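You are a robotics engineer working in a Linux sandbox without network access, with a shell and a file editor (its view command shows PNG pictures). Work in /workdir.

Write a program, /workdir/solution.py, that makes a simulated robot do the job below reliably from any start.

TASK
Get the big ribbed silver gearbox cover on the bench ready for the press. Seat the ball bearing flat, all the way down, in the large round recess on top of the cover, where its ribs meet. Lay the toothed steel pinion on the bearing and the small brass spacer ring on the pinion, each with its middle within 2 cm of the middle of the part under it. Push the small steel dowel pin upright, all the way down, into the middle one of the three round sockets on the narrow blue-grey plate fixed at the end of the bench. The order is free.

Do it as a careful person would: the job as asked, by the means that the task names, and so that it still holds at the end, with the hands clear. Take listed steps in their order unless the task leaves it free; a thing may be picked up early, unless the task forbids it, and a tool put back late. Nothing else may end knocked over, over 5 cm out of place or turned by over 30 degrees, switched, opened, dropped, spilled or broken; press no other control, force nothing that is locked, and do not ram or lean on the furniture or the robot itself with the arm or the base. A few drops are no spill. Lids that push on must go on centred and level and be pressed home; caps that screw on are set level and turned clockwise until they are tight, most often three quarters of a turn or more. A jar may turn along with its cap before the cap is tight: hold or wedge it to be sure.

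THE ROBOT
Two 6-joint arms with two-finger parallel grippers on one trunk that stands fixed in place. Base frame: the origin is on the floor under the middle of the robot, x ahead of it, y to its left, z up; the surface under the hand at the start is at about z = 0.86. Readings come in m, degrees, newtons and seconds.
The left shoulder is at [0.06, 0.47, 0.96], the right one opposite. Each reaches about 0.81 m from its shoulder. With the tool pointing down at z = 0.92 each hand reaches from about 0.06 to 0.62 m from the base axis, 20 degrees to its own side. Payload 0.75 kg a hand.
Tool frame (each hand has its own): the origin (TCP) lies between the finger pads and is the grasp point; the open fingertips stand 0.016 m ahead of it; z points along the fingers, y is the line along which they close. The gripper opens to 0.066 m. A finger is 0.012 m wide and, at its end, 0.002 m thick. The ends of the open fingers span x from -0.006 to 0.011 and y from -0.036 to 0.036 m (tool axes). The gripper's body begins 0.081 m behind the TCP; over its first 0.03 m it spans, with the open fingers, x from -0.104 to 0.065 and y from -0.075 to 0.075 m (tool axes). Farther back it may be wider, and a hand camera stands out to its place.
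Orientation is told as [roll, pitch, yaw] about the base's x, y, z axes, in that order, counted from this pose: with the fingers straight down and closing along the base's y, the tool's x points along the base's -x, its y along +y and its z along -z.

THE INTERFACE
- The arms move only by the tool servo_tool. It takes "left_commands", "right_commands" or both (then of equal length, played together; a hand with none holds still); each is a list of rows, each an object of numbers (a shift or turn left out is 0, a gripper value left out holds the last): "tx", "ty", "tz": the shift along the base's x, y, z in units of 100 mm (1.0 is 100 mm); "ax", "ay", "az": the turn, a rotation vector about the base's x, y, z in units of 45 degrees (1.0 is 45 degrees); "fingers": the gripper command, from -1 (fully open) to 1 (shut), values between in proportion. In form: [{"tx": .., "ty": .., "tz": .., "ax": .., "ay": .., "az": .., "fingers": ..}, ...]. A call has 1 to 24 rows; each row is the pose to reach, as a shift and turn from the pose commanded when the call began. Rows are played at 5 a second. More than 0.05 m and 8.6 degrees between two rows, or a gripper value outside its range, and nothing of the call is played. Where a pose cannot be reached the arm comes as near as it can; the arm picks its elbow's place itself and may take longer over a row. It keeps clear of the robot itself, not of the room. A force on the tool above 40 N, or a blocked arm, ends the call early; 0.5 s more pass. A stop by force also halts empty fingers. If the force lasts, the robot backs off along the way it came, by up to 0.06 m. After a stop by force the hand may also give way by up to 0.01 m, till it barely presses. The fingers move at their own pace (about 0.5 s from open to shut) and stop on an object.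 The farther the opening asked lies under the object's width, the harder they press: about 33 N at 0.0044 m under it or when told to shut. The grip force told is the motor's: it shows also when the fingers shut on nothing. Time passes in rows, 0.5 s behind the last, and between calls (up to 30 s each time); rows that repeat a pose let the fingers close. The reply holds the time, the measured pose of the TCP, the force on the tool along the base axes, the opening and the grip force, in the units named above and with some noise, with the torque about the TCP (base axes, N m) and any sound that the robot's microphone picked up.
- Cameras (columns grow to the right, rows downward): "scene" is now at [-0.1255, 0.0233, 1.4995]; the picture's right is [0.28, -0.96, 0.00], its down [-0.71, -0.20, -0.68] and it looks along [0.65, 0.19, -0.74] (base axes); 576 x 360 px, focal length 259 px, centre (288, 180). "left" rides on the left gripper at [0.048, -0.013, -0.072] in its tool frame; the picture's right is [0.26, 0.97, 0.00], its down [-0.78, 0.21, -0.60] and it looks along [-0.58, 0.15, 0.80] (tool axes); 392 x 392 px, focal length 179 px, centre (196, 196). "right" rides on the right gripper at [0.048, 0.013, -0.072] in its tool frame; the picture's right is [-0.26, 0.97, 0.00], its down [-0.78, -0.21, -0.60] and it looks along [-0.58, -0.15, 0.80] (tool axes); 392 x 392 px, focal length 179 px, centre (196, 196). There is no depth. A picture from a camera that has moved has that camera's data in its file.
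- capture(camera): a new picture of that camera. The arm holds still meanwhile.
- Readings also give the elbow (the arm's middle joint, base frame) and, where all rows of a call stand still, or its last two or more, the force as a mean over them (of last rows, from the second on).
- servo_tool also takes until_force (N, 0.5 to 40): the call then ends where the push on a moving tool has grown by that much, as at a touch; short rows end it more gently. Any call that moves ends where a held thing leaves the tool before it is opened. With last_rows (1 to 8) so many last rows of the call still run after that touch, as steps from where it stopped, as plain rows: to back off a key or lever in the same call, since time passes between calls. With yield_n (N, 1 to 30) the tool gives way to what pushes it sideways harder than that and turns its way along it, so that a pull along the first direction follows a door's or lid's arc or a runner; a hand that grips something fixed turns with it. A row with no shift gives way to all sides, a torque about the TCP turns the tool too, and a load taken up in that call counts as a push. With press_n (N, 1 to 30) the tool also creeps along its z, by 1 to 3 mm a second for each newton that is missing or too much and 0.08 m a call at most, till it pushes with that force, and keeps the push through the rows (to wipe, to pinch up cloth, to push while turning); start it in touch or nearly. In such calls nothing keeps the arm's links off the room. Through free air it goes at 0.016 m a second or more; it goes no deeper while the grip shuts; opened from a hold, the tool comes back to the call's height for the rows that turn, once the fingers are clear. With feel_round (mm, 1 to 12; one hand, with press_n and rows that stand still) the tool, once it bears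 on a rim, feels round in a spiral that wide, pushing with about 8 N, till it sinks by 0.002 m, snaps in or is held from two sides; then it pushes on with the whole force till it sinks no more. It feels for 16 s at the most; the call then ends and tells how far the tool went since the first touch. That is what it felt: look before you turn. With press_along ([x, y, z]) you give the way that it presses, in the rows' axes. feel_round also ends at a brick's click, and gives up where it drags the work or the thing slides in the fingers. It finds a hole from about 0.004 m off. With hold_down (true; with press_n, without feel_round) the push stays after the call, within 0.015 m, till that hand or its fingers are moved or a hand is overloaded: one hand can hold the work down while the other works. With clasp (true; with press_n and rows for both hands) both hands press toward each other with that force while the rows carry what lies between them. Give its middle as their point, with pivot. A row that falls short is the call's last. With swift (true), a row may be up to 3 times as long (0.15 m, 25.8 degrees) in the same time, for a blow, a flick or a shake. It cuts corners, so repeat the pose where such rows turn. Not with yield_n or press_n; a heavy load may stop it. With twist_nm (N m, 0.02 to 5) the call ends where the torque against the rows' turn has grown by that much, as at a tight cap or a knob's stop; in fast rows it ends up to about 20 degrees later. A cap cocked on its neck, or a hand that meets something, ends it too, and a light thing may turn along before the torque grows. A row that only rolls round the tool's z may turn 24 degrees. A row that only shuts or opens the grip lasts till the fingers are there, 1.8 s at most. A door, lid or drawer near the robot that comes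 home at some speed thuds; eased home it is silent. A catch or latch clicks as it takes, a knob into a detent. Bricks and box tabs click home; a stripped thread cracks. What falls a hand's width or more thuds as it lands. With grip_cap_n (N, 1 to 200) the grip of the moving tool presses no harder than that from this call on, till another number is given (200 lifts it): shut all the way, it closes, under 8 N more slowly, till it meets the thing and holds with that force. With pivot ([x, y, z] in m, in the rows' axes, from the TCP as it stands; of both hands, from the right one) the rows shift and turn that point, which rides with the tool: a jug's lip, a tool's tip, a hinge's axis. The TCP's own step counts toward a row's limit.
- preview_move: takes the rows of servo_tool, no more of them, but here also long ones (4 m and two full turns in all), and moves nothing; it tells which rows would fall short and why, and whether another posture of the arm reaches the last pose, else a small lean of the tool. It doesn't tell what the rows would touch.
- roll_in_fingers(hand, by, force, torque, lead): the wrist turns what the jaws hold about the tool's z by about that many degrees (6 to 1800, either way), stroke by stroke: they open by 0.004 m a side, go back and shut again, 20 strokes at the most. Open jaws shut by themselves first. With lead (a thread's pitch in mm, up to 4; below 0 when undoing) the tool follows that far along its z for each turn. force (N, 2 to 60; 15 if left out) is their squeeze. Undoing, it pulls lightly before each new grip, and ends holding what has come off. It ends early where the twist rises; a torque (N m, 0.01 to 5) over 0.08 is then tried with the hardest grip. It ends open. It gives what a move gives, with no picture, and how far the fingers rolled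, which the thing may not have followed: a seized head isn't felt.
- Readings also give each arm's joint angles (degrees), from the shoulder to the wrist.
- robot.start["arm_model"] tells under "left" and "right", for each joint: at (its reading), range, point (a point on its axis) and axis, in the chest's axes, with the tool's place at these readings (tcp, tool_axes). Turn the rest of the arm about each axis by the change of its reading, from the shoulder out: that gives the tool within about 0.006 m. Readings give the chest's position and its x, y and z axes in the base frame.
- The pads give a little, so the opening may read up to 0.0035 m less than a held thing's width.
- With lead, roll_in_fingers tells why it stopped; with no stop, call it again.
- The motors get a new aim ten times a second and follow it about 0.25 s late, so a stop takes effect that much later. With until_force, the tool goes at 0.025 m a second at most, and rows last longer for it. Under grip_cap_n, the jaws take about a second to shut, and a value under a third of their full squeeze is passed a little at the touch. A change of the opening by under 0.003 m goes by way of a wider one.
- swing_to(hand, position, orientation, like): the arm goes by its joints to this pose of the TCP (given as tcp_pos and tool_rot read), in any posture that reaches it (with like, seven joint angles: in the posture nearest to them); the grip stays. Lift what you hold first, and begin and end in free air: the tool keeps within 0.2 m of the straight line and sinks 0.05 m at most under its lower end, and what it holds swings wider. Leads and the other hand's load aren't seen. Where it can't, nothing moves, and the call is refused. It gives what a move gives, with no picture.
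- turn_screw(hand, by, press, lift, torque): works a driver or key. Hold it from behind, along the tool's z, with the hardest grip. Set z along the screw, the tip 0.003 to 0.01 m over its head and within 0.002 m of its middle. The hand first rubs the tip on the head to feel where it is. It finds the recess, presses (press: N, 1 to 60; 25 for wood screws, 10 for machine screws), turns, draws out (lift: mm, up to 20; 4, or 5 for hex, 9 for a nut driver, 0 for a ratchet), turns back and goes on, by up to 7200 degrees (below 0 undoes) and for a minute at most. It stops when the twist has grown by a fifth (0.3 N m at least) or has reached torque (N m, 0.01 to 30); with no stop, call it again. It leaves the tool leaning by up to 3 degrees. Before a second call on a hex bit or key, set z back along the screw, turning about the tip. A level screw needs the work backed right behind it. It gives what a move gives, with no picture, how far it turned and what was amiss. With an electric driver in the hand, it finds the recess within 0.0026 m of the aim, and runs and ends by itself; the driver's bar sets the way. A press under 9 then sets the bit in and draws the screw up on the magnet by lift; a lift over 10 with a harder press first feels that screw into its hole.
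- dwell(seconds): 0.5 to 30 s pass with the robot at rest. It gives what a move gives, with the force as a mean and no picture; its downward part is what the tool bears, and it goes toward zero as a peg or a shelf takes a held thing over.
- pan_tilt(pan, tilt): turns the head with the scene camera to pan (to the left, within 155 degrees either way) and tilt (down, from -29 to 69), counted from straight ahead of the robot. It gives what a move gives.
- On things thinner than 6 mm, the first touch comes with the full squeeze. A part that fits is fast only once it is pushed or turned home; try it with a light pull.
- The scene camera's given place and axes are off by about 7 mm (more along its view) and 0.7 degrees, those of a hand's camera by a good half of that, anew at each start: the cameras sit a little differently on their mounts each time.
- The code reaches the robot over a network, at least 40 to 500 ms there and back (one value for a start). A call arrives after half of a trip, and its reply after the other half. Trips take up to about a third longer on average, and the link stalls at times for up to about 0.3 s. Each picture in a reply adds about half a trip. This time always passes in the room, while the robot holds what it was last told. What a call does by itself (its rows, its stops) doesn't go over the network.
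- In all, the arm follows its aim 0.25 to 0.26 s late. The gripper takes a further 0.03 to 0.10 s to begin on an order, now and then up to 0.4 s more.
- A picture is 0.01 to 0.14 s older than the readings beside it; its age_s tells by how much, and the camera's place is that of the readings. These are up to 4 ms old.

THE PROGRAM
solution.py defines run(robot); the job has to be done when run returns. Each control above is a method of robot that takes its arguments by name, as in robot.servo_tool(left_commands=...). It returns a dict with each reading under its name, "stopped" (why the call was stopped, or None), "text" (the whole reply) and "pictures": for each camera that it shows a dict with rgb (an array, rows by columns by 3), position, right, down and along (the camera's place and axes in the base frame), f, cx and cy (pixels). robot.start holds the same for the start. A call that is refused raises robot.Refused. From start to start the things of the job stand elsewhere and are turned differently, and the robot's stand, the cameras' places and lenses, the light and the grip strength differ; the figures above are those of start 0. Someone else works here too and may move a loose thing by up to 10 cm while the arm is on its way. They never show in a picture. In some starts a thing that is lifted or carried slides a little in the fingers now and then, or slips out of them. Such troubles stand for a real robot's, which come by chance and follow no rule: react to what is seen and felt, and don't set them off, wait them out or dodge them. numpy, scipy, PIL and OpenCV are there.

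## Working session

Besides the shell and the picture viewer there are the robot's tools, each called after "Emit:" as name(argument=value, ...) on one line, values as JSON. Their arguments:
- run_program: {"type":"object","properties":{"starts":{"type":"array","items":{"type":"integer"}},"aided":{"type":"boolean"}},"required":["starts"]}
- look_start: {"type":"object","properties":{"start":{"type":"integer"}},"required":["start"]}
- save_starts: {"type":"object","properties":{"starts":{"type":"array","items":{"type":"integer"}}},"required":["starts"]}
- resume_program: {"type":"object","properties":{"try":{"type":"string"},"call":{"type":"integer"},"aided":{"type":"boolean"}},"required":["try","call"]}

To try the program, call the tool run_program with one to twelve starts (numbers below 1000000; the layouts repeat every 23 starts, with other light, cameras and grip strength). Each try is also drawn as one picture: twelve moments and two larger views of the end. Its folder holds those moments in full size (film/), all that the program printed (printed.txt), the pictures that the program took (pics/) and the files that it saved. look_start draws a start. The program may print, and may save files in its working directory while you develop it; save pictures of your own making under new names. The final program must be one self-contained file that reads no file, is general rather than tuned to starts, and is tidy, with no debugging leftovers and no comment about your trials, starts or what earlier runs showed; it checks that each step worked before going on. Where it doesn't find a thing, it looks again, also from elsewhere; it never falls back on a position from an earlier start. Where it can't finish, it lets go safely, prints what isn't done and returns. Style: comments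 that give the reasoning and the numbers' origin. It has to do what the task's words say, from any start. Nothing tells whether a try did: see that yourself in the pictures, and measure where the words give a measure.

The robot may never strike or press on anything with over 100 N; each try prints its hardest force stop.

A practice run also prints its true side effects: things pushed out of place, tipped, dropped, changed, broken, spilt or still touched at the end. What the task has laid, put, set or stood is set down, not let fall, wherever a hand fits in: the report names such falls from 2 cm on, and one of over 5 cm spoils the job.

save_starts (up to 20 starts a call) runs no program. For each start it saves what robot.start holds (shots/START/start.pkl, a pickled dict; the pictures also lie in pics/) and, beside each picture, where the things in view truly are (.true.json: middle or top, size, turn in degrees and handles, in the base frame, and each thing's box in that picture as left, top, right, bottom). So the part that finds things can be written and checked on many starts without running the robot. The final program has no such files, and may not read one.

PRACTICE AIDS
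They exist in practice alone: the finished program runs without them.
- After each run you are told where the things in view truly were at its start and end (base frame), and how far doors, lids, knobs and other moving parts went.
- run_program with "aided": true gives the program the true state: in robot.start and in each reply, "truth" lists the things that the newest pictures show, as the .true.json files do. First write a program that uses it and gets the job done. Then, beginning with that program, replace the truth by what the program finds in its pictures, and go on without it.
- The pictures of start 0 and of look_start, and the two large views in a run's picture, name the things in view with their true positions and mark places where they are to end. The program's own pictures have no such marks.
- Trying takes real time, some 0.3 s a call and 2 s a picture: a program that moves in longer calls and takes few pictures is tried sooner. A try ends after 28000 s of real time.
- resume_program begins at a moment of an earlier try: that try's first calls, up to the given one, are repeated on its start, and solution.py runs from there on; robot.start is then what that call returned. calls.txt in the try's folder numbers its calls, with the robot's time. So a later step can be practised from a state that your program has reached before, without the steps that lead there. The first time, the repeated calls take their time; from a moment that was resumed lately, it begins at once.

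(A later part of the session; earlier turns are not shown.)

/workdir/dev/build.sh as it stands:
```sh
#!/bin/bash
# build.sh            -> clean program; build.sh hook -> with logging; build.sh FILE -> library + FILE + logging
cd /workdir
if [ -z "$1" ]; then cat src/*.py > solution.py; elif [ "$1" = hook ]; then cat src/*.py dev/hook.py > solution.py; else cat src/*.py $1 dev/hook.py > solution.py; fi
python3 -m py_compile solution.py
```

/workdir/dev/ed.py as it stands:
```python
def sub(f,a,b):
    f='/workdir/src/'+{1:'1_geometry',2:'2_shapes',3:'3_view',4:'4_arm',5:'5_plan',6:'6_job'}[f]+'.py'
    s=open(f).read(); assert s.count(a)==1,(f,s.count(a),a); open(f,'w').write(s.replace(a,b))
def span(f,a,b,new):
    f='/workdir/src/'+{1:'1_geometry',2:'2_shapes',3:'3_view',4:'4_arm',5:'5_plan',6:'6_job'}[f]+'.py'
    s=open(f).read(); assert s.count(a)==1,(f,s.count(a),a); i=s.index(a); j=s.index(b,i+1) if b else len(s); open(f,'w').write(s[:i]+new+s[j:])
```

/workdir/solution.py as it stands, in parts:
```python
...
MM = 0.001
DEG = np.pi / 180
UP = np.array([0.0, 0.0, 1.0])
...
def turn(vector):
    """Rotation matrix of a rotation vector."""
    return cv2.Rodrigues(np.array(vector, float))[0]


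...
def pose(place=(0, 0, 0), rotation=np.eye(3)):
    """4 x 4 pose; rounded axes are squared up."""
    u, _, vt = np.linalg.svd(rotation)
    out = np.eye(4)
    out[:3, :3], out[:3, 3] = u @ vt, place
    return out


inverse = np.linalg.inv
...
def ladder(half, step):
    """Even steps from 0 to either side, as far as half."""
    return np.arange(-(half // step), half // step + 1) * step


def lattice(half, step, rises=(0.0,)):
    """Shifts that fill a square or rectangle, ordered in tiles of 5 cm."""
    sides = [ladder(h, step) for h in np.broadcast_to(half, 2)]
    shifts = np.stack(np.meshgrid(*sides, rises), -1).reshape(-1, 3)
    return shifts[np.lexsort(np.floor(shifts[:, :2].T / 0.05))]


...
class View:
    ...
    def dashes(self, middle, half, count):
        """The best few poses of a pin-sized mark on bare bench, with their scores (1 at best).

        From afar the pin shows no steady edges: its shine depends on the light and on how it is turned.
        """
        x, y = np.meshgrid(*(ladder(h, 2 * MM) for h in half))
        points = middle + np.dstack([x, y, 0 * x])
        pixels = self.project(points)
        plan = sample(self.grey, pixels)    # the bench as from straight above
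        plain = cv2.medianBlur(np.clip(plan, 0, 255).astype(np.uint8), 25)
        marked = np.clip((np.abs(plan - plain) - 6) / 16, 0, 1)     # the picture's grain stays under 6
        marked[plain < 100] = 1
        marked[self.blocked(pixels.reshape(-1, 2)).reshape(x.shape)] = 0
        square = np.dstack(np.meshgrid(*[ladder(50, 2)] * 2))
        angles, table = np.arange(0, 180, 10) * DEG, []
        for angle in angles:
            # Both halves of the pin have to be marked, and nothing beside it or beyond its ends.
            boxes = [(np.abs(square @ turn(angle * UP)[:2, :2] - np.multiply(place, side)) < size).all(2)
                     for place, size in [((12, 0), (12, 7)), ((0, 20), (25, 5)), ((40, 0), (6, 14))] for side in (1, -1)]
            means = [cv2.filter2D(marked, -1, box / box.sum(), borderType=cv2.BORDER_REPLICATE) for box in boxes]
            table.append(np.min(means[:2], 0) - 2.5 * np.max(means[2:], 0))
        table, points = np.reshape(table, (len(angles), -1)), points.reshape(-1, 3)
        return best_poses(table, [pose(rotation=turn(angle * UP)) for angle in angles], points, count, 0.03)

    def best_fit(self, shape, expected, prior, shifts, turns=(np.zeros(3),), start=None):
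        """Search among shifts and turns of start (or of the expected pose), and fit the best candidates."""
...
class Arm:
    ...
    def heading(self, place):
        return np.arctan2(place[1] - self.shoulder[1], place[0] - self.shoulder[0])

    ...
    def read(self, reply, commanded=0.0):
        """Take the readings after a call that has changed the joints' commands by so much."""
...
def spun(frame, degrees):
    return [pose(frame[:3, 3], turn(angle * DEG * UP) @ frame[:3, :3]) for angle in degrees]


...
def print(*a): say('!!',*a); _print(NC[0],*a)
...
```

Emit:
run_program(starts=[17,18,32,33,34,35,36,37,38,39,40,41], aided=true)

```text
start 17: the program ran to its end; ended at 395 s after 160 calls; force stops 0; side effects: none; picture: runs/035_start17/film.png
truly, at the start (base frame, m): ball bearing middle [0.338, 0.168, 0.868], turned 85.0 degrees; cover bearing seat top [0.57, 0.22, 0.911], turned -44.0 degrees; steel pinion middle [0.331, 0.413, 0.871], turned -72.0 degrees; twelve millimetre brass spacer middle [0.297, -0.072, 0.866], turned -28.0 degrees; dowel pin middle [0.445, -0.06, 0.866], turned -90.0 degrees; middle dowel socket top [0.63, -0.15, 0.868], turned -90.0 degrees; gearbox cover middle [0.575, 0.171, 0.895], turned -90.0 degrees; upper bench drawer middle [0.439, 0.147, 0.713], slid to 0.0 (shut 0.0, open 0.38)
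truly, at the end (base frame, m): ball bearing middle [0.57, 0.22, 0.92], turned 105.0 degrees; cover bearing seat top [0.57, 0.22, 0.911], turned -44.0 degrees; steel pinion middle [0.57, 0.219, 0.94], turned -69.0 degrees; twelve millimetre brass spacer middle [0.571, 0.22, 0.957], turned 13.0 degrees; dowel pin middle [0.63, -0.151, 0.893], turned 102.0 degrees; middle dowel socket top [0.63, -0.15, 0.868], turned -90.0 degrees; sponge middle [0.45, 0.55, 0.876]
truly, parts that move: upper bench drawer slides from 0 (shut) to 380 (open) mm: 0 at the start, 0 to 0 on the way, 0 at the end; gauge plunger slides from 0 (shut) to 35 (open) mm: -0 at the start, -0 to -0 on the way, -0 at the end; lower bench drawer slides from 0 (shut) to 380 (open) mm: 0 at the start, 0 to 0 on the way, 0 at the end
48 the pinion is not where it was
160 not done: nothing
calls 160 t 395 cpu 49

start 18: the program ran to its end; ended at 388 s after 190 calls; force stops 0; side effects: none; picture: runs/035_start18/film.png
truly, at the start (base frame, m): ball bearing middle [0.3, 0.12, 0.868], turned 179.0 degrees; cover bearing seat top [0.57, 0.22, 0.911], turned -44.0 degrees; steel pinion middle [0.327, 0.336, 0.871], turned -123.0 degrees; twelve millimetre brass spacer middle [0.358, -0.001, 0.866], turned -23.0 degrees; dowel pin middle [0.445, -0.06, 0.866], turned -90.0 degrees; middle dowel socket top [0.63, -0.15, 0.868], turned -90.0 degrees; gearbox cover middle [0.575, 0.171, 0.895], turned -90.0 degrees; upper bench drawer middle [0.439, 0.147, 0.713], slid to 0.0 (shut 0.0, open 0.38)
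truly, at the end (base frame, m): ball bearing middle [0.57, 0.22, 0.92], turned -155.0 degrees; cover bearing seat top [0.57, 0.22, 0.911], turned -44.0 degrees; steel pinion middle [0.568, 0.22, 0.94], turned -124.0 degrees; twelve millimetre brass spacer middle [0.568, 0.22, 0.957], turned 18.0 degrees; dowel pin middle [0.63, -0.151, 0.893], turned 105.0 degrees; middle dowel socket top [0.63, -0.15, 0.868], turned -90.0 degrees; sponge middle [0.45, 0.55, 0.876]
truly, parts that move: upper bench drawer slides from 0 (shut) to 380 (open) mm: 0 at the start, 0 to 0 on the way, 0 at the end; gauge plunger slides from 0 (shut) to 35 (open) mm: -0 at the start, -0 to -0 on the way, -0 at the end; lower bench drawer slides from 0 (shut) to 380 (open) mm: 0 at the start, 0 to 0 on the way, 0 at the end
190 not done: nothing
calls 190 t 388 cpu 40

start 32: the program ran to its end; ended at 386 s after 169 calls; force stops 0; side effects: none; picture: runs/035_start32/film.png
truly, at the start (base frame, m): ball bearing middle [0.281, 0.204, 0.868], turned -1.0 degrees; cover bearing seat top [0.57, 0.22, 0.911], turned -44.0 degrees; steel pinion middle [0.313, 0.389, 0.871], turned 14.0 degrees; twelve millimetre brass spacer middle [0.352, -0.087, 0.866], turned -42.0 degrees; dowel pin middle [0.445, -0.06, 0.866], turned -90.0 degrees; middle dowel socket top [0.63, -0.15, 0.868], turned -90.0 degrees; gearbox cover middle [0.575, 0.171, 0.895], turned -90.0 degrees; upper bench drawer middle [0.439, 0.147, 0.713], slid to 0.0 (shut 0.0, open 0.38)
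truly, at the end (base frame, m): ball bearing middle [0.57, 0.22, 0.92], turned 22.0 degrees; cover bearing seat top [0.57, 0.22, 0.911], turned -44.0 degrees; steel pinion middle [0.569, 0.219, 0.94], turned 8.0 degrees; twelve millimetre brass spacer middle [0.569, 0.22, 0.957], turned -7.0 degrees; middle dowel socket top [0.63, -0.15, 0.868], turned -90.0 degrees; sponge middle [0.45, 0.55, 0.876]
truly, parts that move: upper bench drawer slides from 0 (shut) to 380 (open) mm: 0 at the start, 0 to 0 on the way, 0 at the end; gauge plunger slides from 0 (shut) to 35 (open) mm: -0 at the start, -0 to -0 on the way, -0 at the end; lower bench drawer slides from 0 (shut) to 380 (open) mm: 0 at the start, 0 to 0 on the way, 0 at the end
87 the left arm was stopped: stopped in row 8 (left hand): the held thing left the tool; the commanded pose is now the measured one
169 not done: nothing
calls 169 t 386 cpu 45

start 33: the program ran to its end; ended at 394 s after 194 calls; force stops 0; side effects: none; picture: runs/035_start33/film.png
truly, at the start (base frame, m): ball bearing middle [0.316, 0.198, 0.868], turned -166.0 degrees; cover bearing seat top [0.57, 0.22, 0.911], turned -44.0 degrees; steel pinion middle [0.367, 0.335, 0.871], turned -177.0 degrees; twelve millimetre brass spacer middle [0.305, -0.027, 0.866], turned -22.0 degrees; dowel pin middle [0.445, -0.06, 0.866], turned -90.0 degrees; middle dowel socket top [0.63, -0.15, 0.868], turned -90.0 degrees; gearbox cover middle [0.575, 0.171, 0.895], turned -90.0 degrees; sponge middle [0.45, 0.55, 0.876]; upper bench drawer middle [0.439, 0.147, 0.713], slid to 0.0 (shut 0.0, open 0.38)
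truly, at the end (base frame, m): ball bearing middle [0.57, 0.22, 0.92], turned -149.0 degrees; cover bearing seat top [0.57, 0.22, 0.911], turned -44.0 degrees; steel pinion middle [0.571, 0.219, 0.94], turned -174.0 degrees; twelve millimetre brass spacer middle [0.568, 0.22, 0.957], turned 12.0 degrees; middle dowel socket top [0.63, -0.15, 0.868], turned -90.0 degrees; sponge middle [0.45, 0.55, 0.876]
truly, parts that move: upper bench drawer slides from 0 (shut) to 380 (open) mm: 0 at the start, 0 to 0 on the way, 0 at the end; gauge plunger slides from 0 (shut) to 35 (open) mm: -0 at the start, -0 to -0 on the way, -0 at the end; lower bench drawer slides from 0 (shut) to 380 (open) mm: 0 at the start, 0 to 0 on the way, 0 at the end
194 not done: nothing
calls 194 t 394 cpu 40

start 34: the program ran to its end; ended at 334 s after 160 calls; force stops 0; side effects: none; picture: runs/035_start34/film.png
truly, at the start (base frame, m): ball bearing middle [0.363, 0.16, 0.868], turned -86.0 degrees; cover bearing seat top [0.57, 0.22, 0.911], turned -44.0 degrees; steel pinion middle [0.333, 0.374, 0.871], turned 71.0 degrees; twelve millimetre brass spacer middle [0.271, 0.057, 0.866], turned 18.0 degrees; dowel pin middle [0.445, -0.06, 0.866], turned -90.0 degrees; middle dowel socket top [0.63, -0.15, 0.868], turned -90.0 degrees; gearbox cover middle [0.575, 0.171, 0.895], turned -90.0 degrees; upper bench drawer middle [0.439, 0.147, 0.713], slid to 0.0 (shut 0.0, open 0.38)
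truly, at the end (base frame, m): ball bearing middle [0.57, 0.22, 0.92], turned -62.0 degrees; cover bearing seat top [0.57, 0.22, 0.911], turned -44.0 degrees; steel pinion middle [0.571, 0.22, 0.94], turned 65.0 degrees; twelve millimetre brass spacer middle [0.57, 0.222, 0.957], turned 54.0 degrees; dowel pin middle [0.63, -0.151, 0.893], turned 110.0 degrees; middle dowel socket top [0.63, -0.15, 0.868], turned -90.0 degrees; sponge middle [0.45, 0.55, 0.876]
truly, parts that move: upper bench drawer slides from 0 (shut) to 380 (open) mm: 0 at the start, 0 to 0 on the way, 0 at the end; gauge plunger slides from 0 (shut) to 35 (open) mm: -0 at the start, -0 to -0 on the way, -0 at the end; lower bench drawer slides from 0 (shut) to 380 (open) mm: 0 at the start, 0 to 0 on the way, 0 at the end
160 not done: nothing
calls 160 t 334 cpu 40

start 35: the program ran to its end; ended at 320 s after 162 calls; force stops 0; side effects: none; picture: runs/035_start35/film.png
truly, at the start (base frame, m): ball bearing middle [0.308, 0.162, 0.868], turned 56.0 degrees; cover bearing seat top [0.57, 0.22, 0.911], turned -44.0 degrees; steel pinion middle [0.318, 0.404, 0.871], turned -134.0 degrees; twelve millimetre brass spacer middle [0.321, 0.066, 0.866], turned 10.0 degrees; dowel pin middle [0.445, -0.06, 0.866], turned -90.0 degrees; middle dowel socket top [0.63, -0.15, 0.868], turned -90.0 degrees; gearbox cover middle [0.575, 0.171, 0.895], turned -90.0 degrees; sponge middle [0.45, 0.55, 0.876]; upper bench drawer middle [0.439, 0.147, 0.713], slid to 0.0 (shut 0.0, open 0.38)
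truly, at the end (base frame, m): ball bearing middle [0.57, 0.22, 0.92], turned 79.0 degrees; cover bearing seat top [0.57, 0.22, 0.911], turned -44.0 degrees; steel pinion middle [0.57, 0.219, 0.94], turned -145.0 degrees; twelve millimetre brass spacer middle [0.571, 0.22, 0.957], turned 42.0 degrees; middle dowel socket top [0.63, -0.15, 0.868], turned -90.0 degrees; sponge middle [0.45, 0.55, 0.876]
truly, parts that move: upper bench drawer slides from 0 (shut) to 380 (open) mm: 0 at the start, 0 to 0 on the way, 0 at the end; gauge plunger slides from 0 (shut) to 35 (open) mm: -0 at the start, -0 to -0 on the way, -0 at the end; lower bench drawer slides from 0 (shut) to 380 (open) mm: 0 at the start, 0 to 0 on the way, 0 at the end
162 not done: nothing
calls 162 t 320 cpu 39

start 36: the program ran to its end; ended at 428 s after 178 calls; force stops 0; side effects: none; picture: runs/035_start36/film.png
truly, at the start (base frame, m): ball bearing middle [0.306, 0.073, 0.868], turned 153.0 degrees; cover bearing seat top [0.52, 0.17, 0.911], turned -44.0 degrees; steel pinion middle [0.271, 0.233, 0.871], turned 123.0 degrees; twelve millimetre brass spacer middle [0.215, 0.087, 0.866], turned 90.0 degrees; dowel pin middle [0.395, -0.11, 0.866], turned -90.0 degrees; middle dowel socket top [0.58, -0.2, 0.868], turned -90.0 degrees; gearbox cover middle [0.525, 0.121, 0.895], turned -90.0 degrees; upper bench drawer middle [0.389, 0.097, 0.713], slid to 0.0 (shut 0.0, open 0.38); sponge middle [0.4, 0.5, 0.876]
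truly, at the end (base frame, m): ball bearing middle [0.52, 0.17, 0.92], turned -175.0 degrees; cover bearing seat top [0.52, 0.17, 0.911], turned -44.0 degrees; steel pinion middle [0.52, 0.169, 0.94], turned 141.0 degrees; twelve millimetre brass spacer middle [0.519, 0.171, 0.957], turned 131.0 degrees; dowel pin middle [0.579, -0.201, 0.893], turned 109.0 degrees; middle dowel socket top [0.58, -0.2, 0.868], turned -90.0 degrees; sponge middle [0.4, 0.5, 0.876]; gauge plunger middle [0.7, 0.53, 1.006], slid to -0.0 (shut 0.0, open 0.035)
truly, parts that move: upper bench drawer slides from 0 (shut) to 380 (open) mm: 0 at the start, 0 to 0 on the way, 0 at the end; gauge plunger slides from 0 (shut) to 35 (open) mm: -0 at the start, -0 to -0 on the way, -0 at the end; lower bench drawer slides from 0 (shut) to 380 (open) mm: 0 at the start, 0 to 0 on the way, 0 at the end
178 not done: nothing
calls 178 t 428 cpu 40

start 37: the program ran to its end; ended at 384 s after 186 calls; force stops 0; side effects: none; picture: runs/035_start37/film.png
truly, at the start (base frame, m): ball bearing middle [0.316, 0.212, 0.868], turned 164.0 degrees; cover bearing seat top [0.57, 0.22, 0.911], turned -44.0 degrees; steel pinion middle [0.345, 0.326, 0.871], turned -91.0 degrees; twelve millimetre brass spacer middle [0.283, 0.068, 0.866], turned 163.0 degrees; dowel pin middle [0.445, -0.06, 0.866], turned -90.0 degrees; middle dowel socket top [0.63, -0.15, 0.868], turned -90.0 degrees; gearbox cover middle [0.575, 0.171, 0.895], turned -90.0 degrees; sponge middle [0.45, 0.55, 0.876]; upper bench drawer middle [0.439, 0.147, 0.713], slid to 0.0 (shut 0.0, open 0.38)
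truly, at the end (base frame, m): ball bearing middle [0.57, 0.22, 0.92], turned 178.0 degrees; cover bearing seat top [0.57, 0.22, 0.911], turned -44.0 degrees; steel pinion middle [0.57, 0.219, 0.94], turned -86.0 degrees; twelve millimetre brass spacer middle [0.57, 0.219, 0.957], turned -145.0 degrees; dowel pin middle [0.63, -0.15, 0.893], turned 111.0 degrees; middle dowel socket top [0.63, -0.15, 0.868], turned -90.0 degrees; sponge middle [0.45, 0.55, 0.876]
truly, parts that move: upper bench drawer slides from 0 (shut) to 380 (open) mm: 0 at the start, 0 to 0 on the way, 0 at the end; gauge plunger slides from 0 (shut) to 35 (open) mm: -0 at the start, -0 to -0 on the way, -0 at the end; lower bench drawer slides from 0 (shut) to 380 (open) mm: 0 at the start, 0 to 0 on the way, 0 at the end
21 the left arm was stopped: stopped in row 9 (left hand): the held thing left the tool; the commanded pose is now the measured one
102 the left arm was stopped: stopped in row 8 (left hand): the held thing left the tool; the commanded pose is now the measured one
186 not done: nothing
calls 186 t 384 cpu 54

start 38: the program ran to its end; ended at 394 s after 183 calls; force stops 0; side effects: none; picture: runs/035_start38/film.png
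truly, at the start (base frame, m): ball bearing middle [0.336, 0.08, 0.868], turned 111.0 degrees; cover bearing seat top [0.57, 0.22, 0.911], turned -44.0 degrees; steel pinion middle [0.318, 0.411, 0.871], turned 57.0 degrees; twelve millimetre brass spacer middle [0.341, -0.034, 0.866], turned -150.0 degrees; dowel pin middle [0.445, -0.06, 0.866], turned -90.0 degrees; middle dowel socket top [0.63, -0.15, 0.868], turned -90.0 degrees; gearbox cover middle [0.575, 0.171, 0.895], turned -90.0 degrees; upper bench drawer middle [0.439, 0.147, 0.713], slid to 0.0 (shut 0.0, open 0.38)
truly, at the end (base frame, m): ball bearing middle [0.57, 0.22, 0.92], turned 140.0 degrees; cover bearing seat top [0.57, 0.22, 0.911], turned -44.0 degrees; steel pinion middle [0.569, 0.221, 0.94], turned 49.0 degrees; twelve millimetre brass spacer middle [0.569, 0.221, 0.957], turned -112.0 degrees; middle dowel socket top [0.63, -0.15, 0.868], turned -90.0 degrees; sponge middle [0.45, 0.55, 0.876]
truly, parts that move: upper bench drawer slides from 0 (shut) to 380 (open) mm: 0 at the start, 0 to 0 on the way, 0 at the end; gauge plunger slides from 0 (shut) to 35 (open) mm: -0 at the start, -0 to -0 on the way, -0 at the end; lower bench drawer slides from 0 (shut) to 380 (open) mm: 0 at the start, 0 to 0 on the way, 0 at the end
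87 the spacer ring is not where it was
183 not done: nothing
calls 183 t 394 cpu 48

start 39: the program ran to its end; ended at 370 s after 187 calls; force stops 0; side effects: none; picture: runs/035_start39/film.png
truly, at the start (base frame, m): ball bearing middle [0.285, 0.165, 0.868], turned -109.0 degrees; cover bearing seat top [0.57, 0.22, 0.911], turned -44.0 degrees; steel pinion middle [0.302, 0.327, 0.871], turned 58.0 degrees; twelve millimetre brass spacer middle [0.307, -0.111, 0.866], turned 113.0 degrees; dowel pin middle [0.445, -0.06, 0.866], turned -90.0 degrees; middle dowel socket top [0.63, -0.15, 0.868], turned -90.0 degrees; gearbox cover middle [0.575, 0.171, 0.895], turned -90.0 degrees; upper bench drawer middle [0.439, 0.147, 0.713], slid to 0.0 (shut 0.0, open 0.38)
truly, at the end (base frame, m): ball bearing middle [0.57, 0.22, 0.92], turned -77.0 degrees; cover bearing seat top [0.57, 0.22, 0.911], turned -44.0 degrees; steel pinion middle [0.571, 0.218, 0.94], turned 64.0 degrees; twelve millimetre brass spacer middle [0.57, 0.22, 0.957], turned 157.0 degrees; dowel pin middle [0.629, -0.151, 0.893], turned 106.0 degrees; middle dowel socket top [0.63, -0.15, 0.868], turned -90.0 degrees; sponge middle [0.45, 0.55, 0.876]
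truly, parts that move: upper bench drawer slides from 0 (shut) to 380 (open) mm: 0 at the start, 0 to 0 on the way, 0 at the end; gauge plunger slides from 0 (shut) to 35 (open) mm: -0 at the start, -0 to -0 on the way, -0 at the end; lower bench drawer slides from 0 (shut) to 380 (open) mm: 0 at the start, 0 to 0 on the way, 0 at the end
187 not done: nothing
calls 187 t 370 cpu 40

start 40: the program ran to its end; ended at 338 s after 156 calls; force stops 0; side effects: none; picture: runs/035_start40/film.png
truly, at the start (base frame, m): ball bearing middle [0.338, 0.168, 0.868], turned 85.0 degrees; cover bearing seat top [0.57, 0.22, 0.911], turned -44.0 degrees; steel pinion middle [0.331, 0.413, 0.871], turned -72.0 degrees; twelve millimetre brass spacer middle [0.297, -0.072, 0.866], turned -28.0 degrees; dowel pin middle [0.445, -0.06, 0.866], turned -90.0 degrees; middle dowel socket top [0.63, -0.15, 0.868], turned -90.0 degrees; gearbox cover middle [0.575, 0.171, 0.895], turned -90.0 degrees; sponge middle [0.45, 0.55, 0.876]; upper bench drawer middle [0.439, 0.147, 0.713], slid to 0.0 (shut 0.0, open 0.38)
truly, at the end (base frame, m): ball bearing middle [0.57, 0.22, 0.92], turned 109.0 degrees; cover bearing seat top [0.57, 0.22, 0.911], turned -44.0 degrees; steel pinion middle [0.571, 0.221, 0.94], turned -83.0 degrees; twelve millimetre brass spacer middle [0.57, 0.22, 0.957], turned 10.0 degrees; dowel pin middle [0.63, -0.151, 0.893], turned 115.0 degrees; middle dowel socket top [0.63, -0.15, 0.868], turned -90.0 degrees; sponge middle [0.45, 0.55, 0.876]
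truly, parts that move: upper bench drawer slides from 0 (shut) to 380 (open) mm: 0 at the start, 0 to 0 on the way, 0 at the end; gauge plunger slides from 0 (shut) to 35 (open) mm: -0 at the start, -0 to -0 on the way, -0 at the end; lower bench drawer slides from 0 (shut) to 380 (open) mm: 0 at the start, 0 to 0 on the way, 0 at the end
156 not done: nothing
calls 156 t 338 cpu 38

start 41: the program ran to its end; ended at 310 s after 148 calls; force stops 0; side effects: none; picture: runs/035_start41/film.png
truly, at the start (base frame, m): ball bearing middle [0.3, 0.12, 0.868], turned 179.0 degrees; cover bearing seat top [0.57, 0.22, 0.911], turned -44.0 degrees; steel pinion middle [0.327, 0.336, 0.871], turned -123.0 degrees; twelve millimetre brass spacer middle [0.358, -0.001, 0.866], turned -23.0 degrees; dowel pin middle [0.445, -0.06, 0.866], turned -90.0 degrees; middle dowel socket top [0.63, -0.15, 0.868], turned -90.0 degrees; gearbox cover middle [0.575, 0.171, 0.895], turned -90.0 degrees; upper bench drawer middle [0.439, 0.147, 0.713], slid to 0.0 (shut 0.0, open 0.38)
truly, at the end (base frame, m): ball bearing middle [0.57, 0.22, 0.92], turned -152.0 degrees; cover bearing seat top [0.57, 0.22, 0.911], turned -44.0 degrees; steel pinion middle [0.571, 0.22, 0.94], turned -120.0 degrees; twelve millimetre brass spacer middle [0.569, 0.219, 0.957], turned 14.0 degrees; middle dowel socket top [0.63, -0.15, 0.868], turned -90.0 degrees; sponge middle [0.45, 0.55, 0.876]
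truly, parts that move: upper bench drawer slides from 0 (shut) to 380 (open) mm: 0 at the start, 0 to 0 on the way, 0 at the end; gauge plunger slides from 0 (shut) to 35 (open) mm: -0 at the start, -0 to -0 on the way, -0 at the end; lower bench drawer slides from 0 (shut) to 380 (open) mm: 0 at the start, 0 to 0 on the way, 0 at the end
148 not done: nothing
calls 148 t 310 cpu 37
```

```bash
cd /workdir; cp solution.py dev/good035.py; grep -H 'PLACED dowel' runs/035_start*/trace.txt | cut -c6-150; for r in runs/035_start*; do echo $r pecks $(awk '/grasp dowel/{n=0} / sink /{n++} END{print n}' $r/trace.txt) rubs $(grep -c ' rub ' $r/trace.txt) $(grep -c 'PLACED ball' $r/trace.txt); done
```

```text
035_start17/trace.txt:154 PLACED dowel pin [ 0.  0. 25.] 90.0 x[  0.    0.  -57.3] T[0.63, -0.151, 0.893]/0
035_start18/trace.txt:184 PLACED dowel pin [ 0.  0. 25.] 90.0 x[  0.    0.  -57.3] T[0.63, -0.151, 0.893]/0
035_start32/trace.txt:163 PLACED dowel pin [ 0.  0. 25.] 90.0 x[  0.    0.  -57.3] T[0.629, -0.15, 0.893]/0
035_start33/trace.txt:188 PLACED dowel pin [ 0.  0. 25.] 90.0 x[  0.    0.  -57.3] T[0.63, -0.15, 0.893]/0
035_start34/trace.txt:154 PLACED dowel pin [ 0.  0. 25.] 90.0 x[  0.    0.  -57.3] T[0.63, -0.151, 0.893]/0
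035_start35/trace.txt:156 PLACED dowel pin [ 0.  0. 25.] 90.0 x[  0.    0.  -57.3] T[0.63, -0.15, 0.893]/0
035_start36/trace.txt:172 PLACED dowel pin [ 0.  0. 25.] 90.0 x[  0.    0.  -57.3] T[0.579, -0.201, 0.893]/0
035_start37/trace.txt:180 PLACED dowel pin [ 0.  0. 25.] 90.0 x[  0.    0.  -57.3] T[0.63, -0.15, 0.893]/0
035_start38/trace.txt:177 PLACED dowel pin [ 0.  0. 25.] 90.0 x[  0.    0.  -57.3] T[0.63, -0.15, 0.893]/0
035_start39/trace.txt:181 PLACED dowel pin [ 0.  0. 25.] 90.0 x[  0.    0.  -57.3] T[0.629, -0.151, 0.893]/0
035_start40/trace.txt:150 PLACED dowel pin [ 0.  0. 25.] 90.0 x[  0.    0.  -57.3] T[0.63, -0.151, 0.893]/0
035_start41/trace.txt:142 PLACED dowel pin [ 0.  0. 25.] 90.0 x[  0.    0.  -57.3] T[0.63, -0.149, 0.893]/0
runs/035_start17 pecks 4 rubs 2 3
runs/035_start18 pecks 7 rubs 2 2
runs/035_start32 pecks 3 rubs 3 2
runs/035_start33 pecks 8 rubs 2 2
runs/035_start34 pecks 5 rubs 1 2
runs/035_start35 pecks 5 rubs 1 2
runs/035_start36 pecks 4 rubs 10 2
runs/035_start37 pecks 3 rubs 1 2
runs/035_start38 pecks 4 rubs 7 2
runs/035_start39 pecks 6 rubs 3 2
runs/035_start40 pecks 4 rubs 3 2
runs/035_start41 pecks 3 rubs 2 2
```

View /workdir/runs/035_start41/film.png

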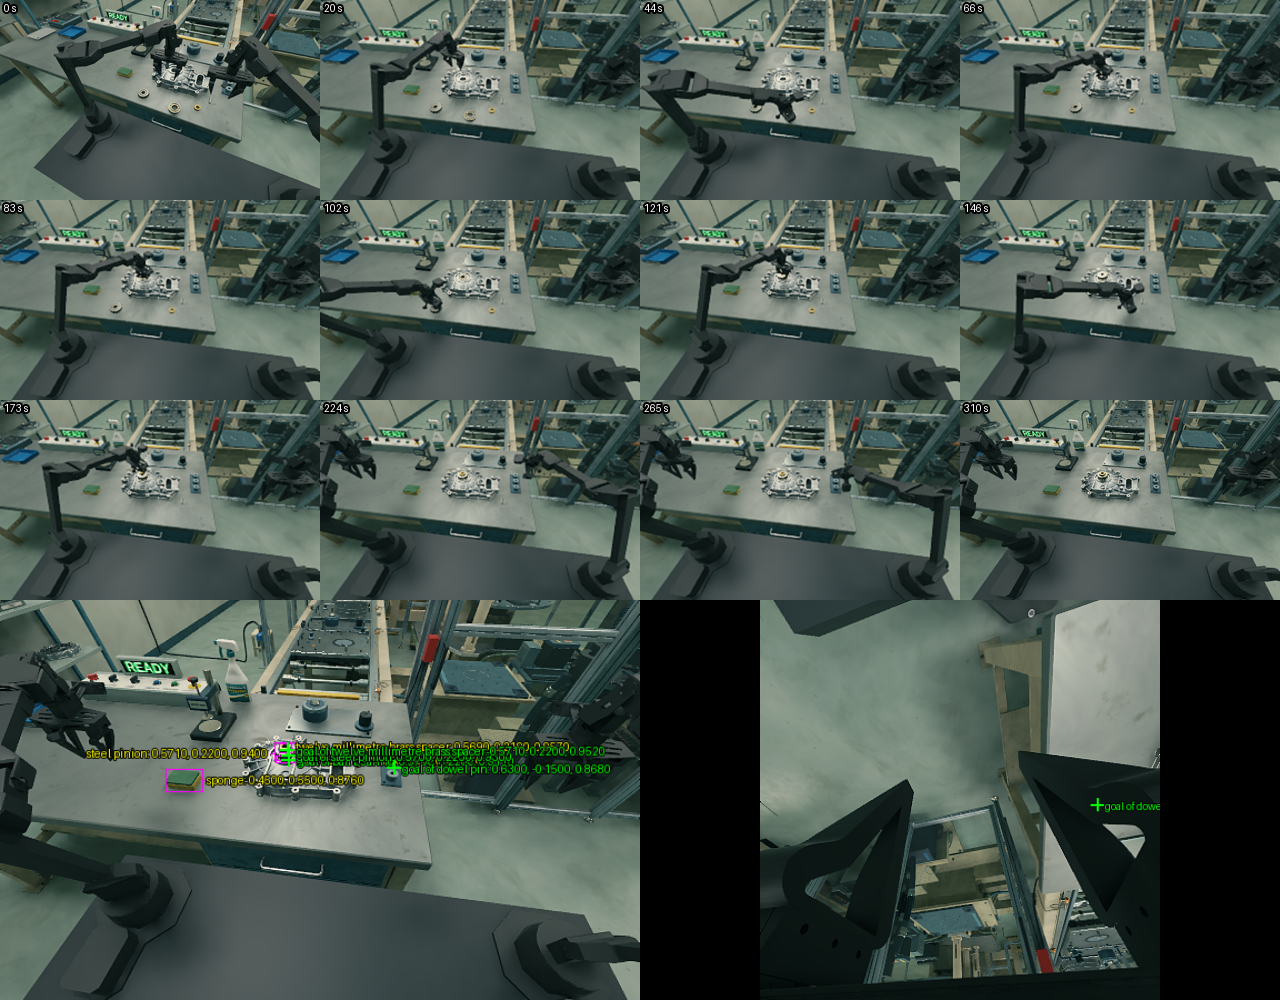

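```bash
cd /workdir; dev/build.sh; awk 'length>120{print FILENAME":"FNR": "length": "$0}' src/*.py; python3 -m pyflakes solution.py 2>&1 | head; python3 -m pycodestyle --max-line-length=120 solution.py 2>&1 | head; for f in src/*.py; do tail -c 30 $f | xxd | tail -1; done; grep -n -B3 '^# ---' solution.py | cut -c1-80
```

```text
src/3_view.py:182: 121:                      for place, size in [((12, 0), (12, 7)), ((0, 20), (25, 5)), ((40, 0), (6, 14))] for side in (1, -1)]
src/6_job.py:19: 121: AIMS = np.array([(0, 0), (0, 0), (1.3, 0), (-1.3, 0), (0, 1.3), (0, -1.3), (0, 0), (2.6, 0), (-2.6, 0), (4, 0), (-4, 0)])
src/6_job.py:140: 126:             fit = view.best_fit(shape, guess, prior, lattice(3.1 * MM, 1.5 * MM), np.outer(ladder(24, 2), UP) * DEG, fit.pose)
src/6_job.py:383: 122:         goals = [frame @ inverse(arm.held) for frame in spun(pose(place, turn(self.right.heading(place) * UP)), bearings)]
python3.13: No module named pyflakes
python3.13: No module named pycodestyle
24-    """A step did not work out; the caller looks again and retries."""
25-
26-
27:# ---------------------------------------------------------------- geometry
--
90-    return (angle + np.pi) % (2 * np.pi) - np.pi
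91-
92-
93:# ------------------------------------------------------------------ shapes
--
244-SOCKET = Shape("socket", socket_edges(0), PLATE.level)
245-
246-
247:# ------------------------------------------------------------------ vision
--
440-        return max(fits, key=lambda fit: fit.hits * fit.share)
441-
442-
443:# -------------------------------------------------------------------- arms
--
718-        self.read(self.send([{"fingers": 1 - 2 * opening / FULL_OPENING}] * 
719-
720-
721:# ---------------------------------------------------------------- planning
--
788-        yield Grasp(np.array([0, 0, -6]), facing(azimuth * DEG, lean * DEG),
789-
790-
791:# --------------------------------------------------------------------- jobbash: xxd: command not found
bash: xxd: command not found
bash: xxd: command not found
bash: xxd: command not found
bash: xxd: command not found
bash: xxd: command not found
```

```bash
cd /workdir/dev; cat > e.py <<'EOF'
from ed import *
sub(3,'''            boxes = [(np.abs(square @ turn(angle * UP)[:2, :2] - np.multiply(place, side)) < size).all(2)
                     for place, size in [((12, 0), (12, 7)), ((0, 20), (25, 5)), ((40, 0), (6, 14))] for side in (1, -1)]
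''','''            boxes = [(np.abs(square @ turn(angle * UP)[:2, :2] - np.multiply(place, side)) < size).all(2)
                     for place, size in [((12, 0), (12, 7)), ((0, 20), (25, 5)), ((40, 0), (6, 14))]
                     for side in (1, -1)]
''')
sub(6,"(0, -1.3), (0, 0), (2.6, 0), (-2.6, 0), (4, 0), (-4, 0)])","(0, -1.3),\n                 (0, 0), (2.6, 0), (-2.6, 0), (4, 0), (-4, 0)])")
sub(6,'''            fit = view.best_fit(shape, guess, prior, lattice(3.1 * MM, 1.5 * MM), np.outer(ladder(24, 2), UP) * DEG, fit.pose)
''','''            turns = np.outer(ladder(24, 2), UP) * DEG
            fit = view.best_fit(shape, guess, prior, lattice(3.1 * MM, 1.5 * MM), turns, fit.pose)
''')
sub(6,'''        goals = [frame @ inverse(arm.held) for frame in spun(pose(place, turn(self.right.heading(place) * UP)), bearings)]
''','''        frames = spun(pose(place, turn(self.right.heading(place) * UP)), bearings)
        goals = [frame @ inverse(arm.held) for frame in frames]
''')
EOF
python3 e.py; cd ..; dev/build.sh; python3 - <<'EOF'
import ast,re
s=open('/workdir/solution.py').read()
t=ast.parse(s)
names=[n.name for n in ast.walk(t) if isinstance(n,(ast.FunctionDef,ast.ClassDef))]+[x.id for n in t.body if isinstance(n,ast.Assign) for x in ast.walk(n.targets[0]) if isinstance(x,ast.Name)]
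for n in names:
    if len(re.findall(r'\b'+n+r'\b',s))<2: print('unused',n)
print(max(map(len,s.split('\n'))), repr(s[-40:]))
EOF
```

```text
119 '\n\ndef run(robot):\n    Job(robot).work()\n'
```

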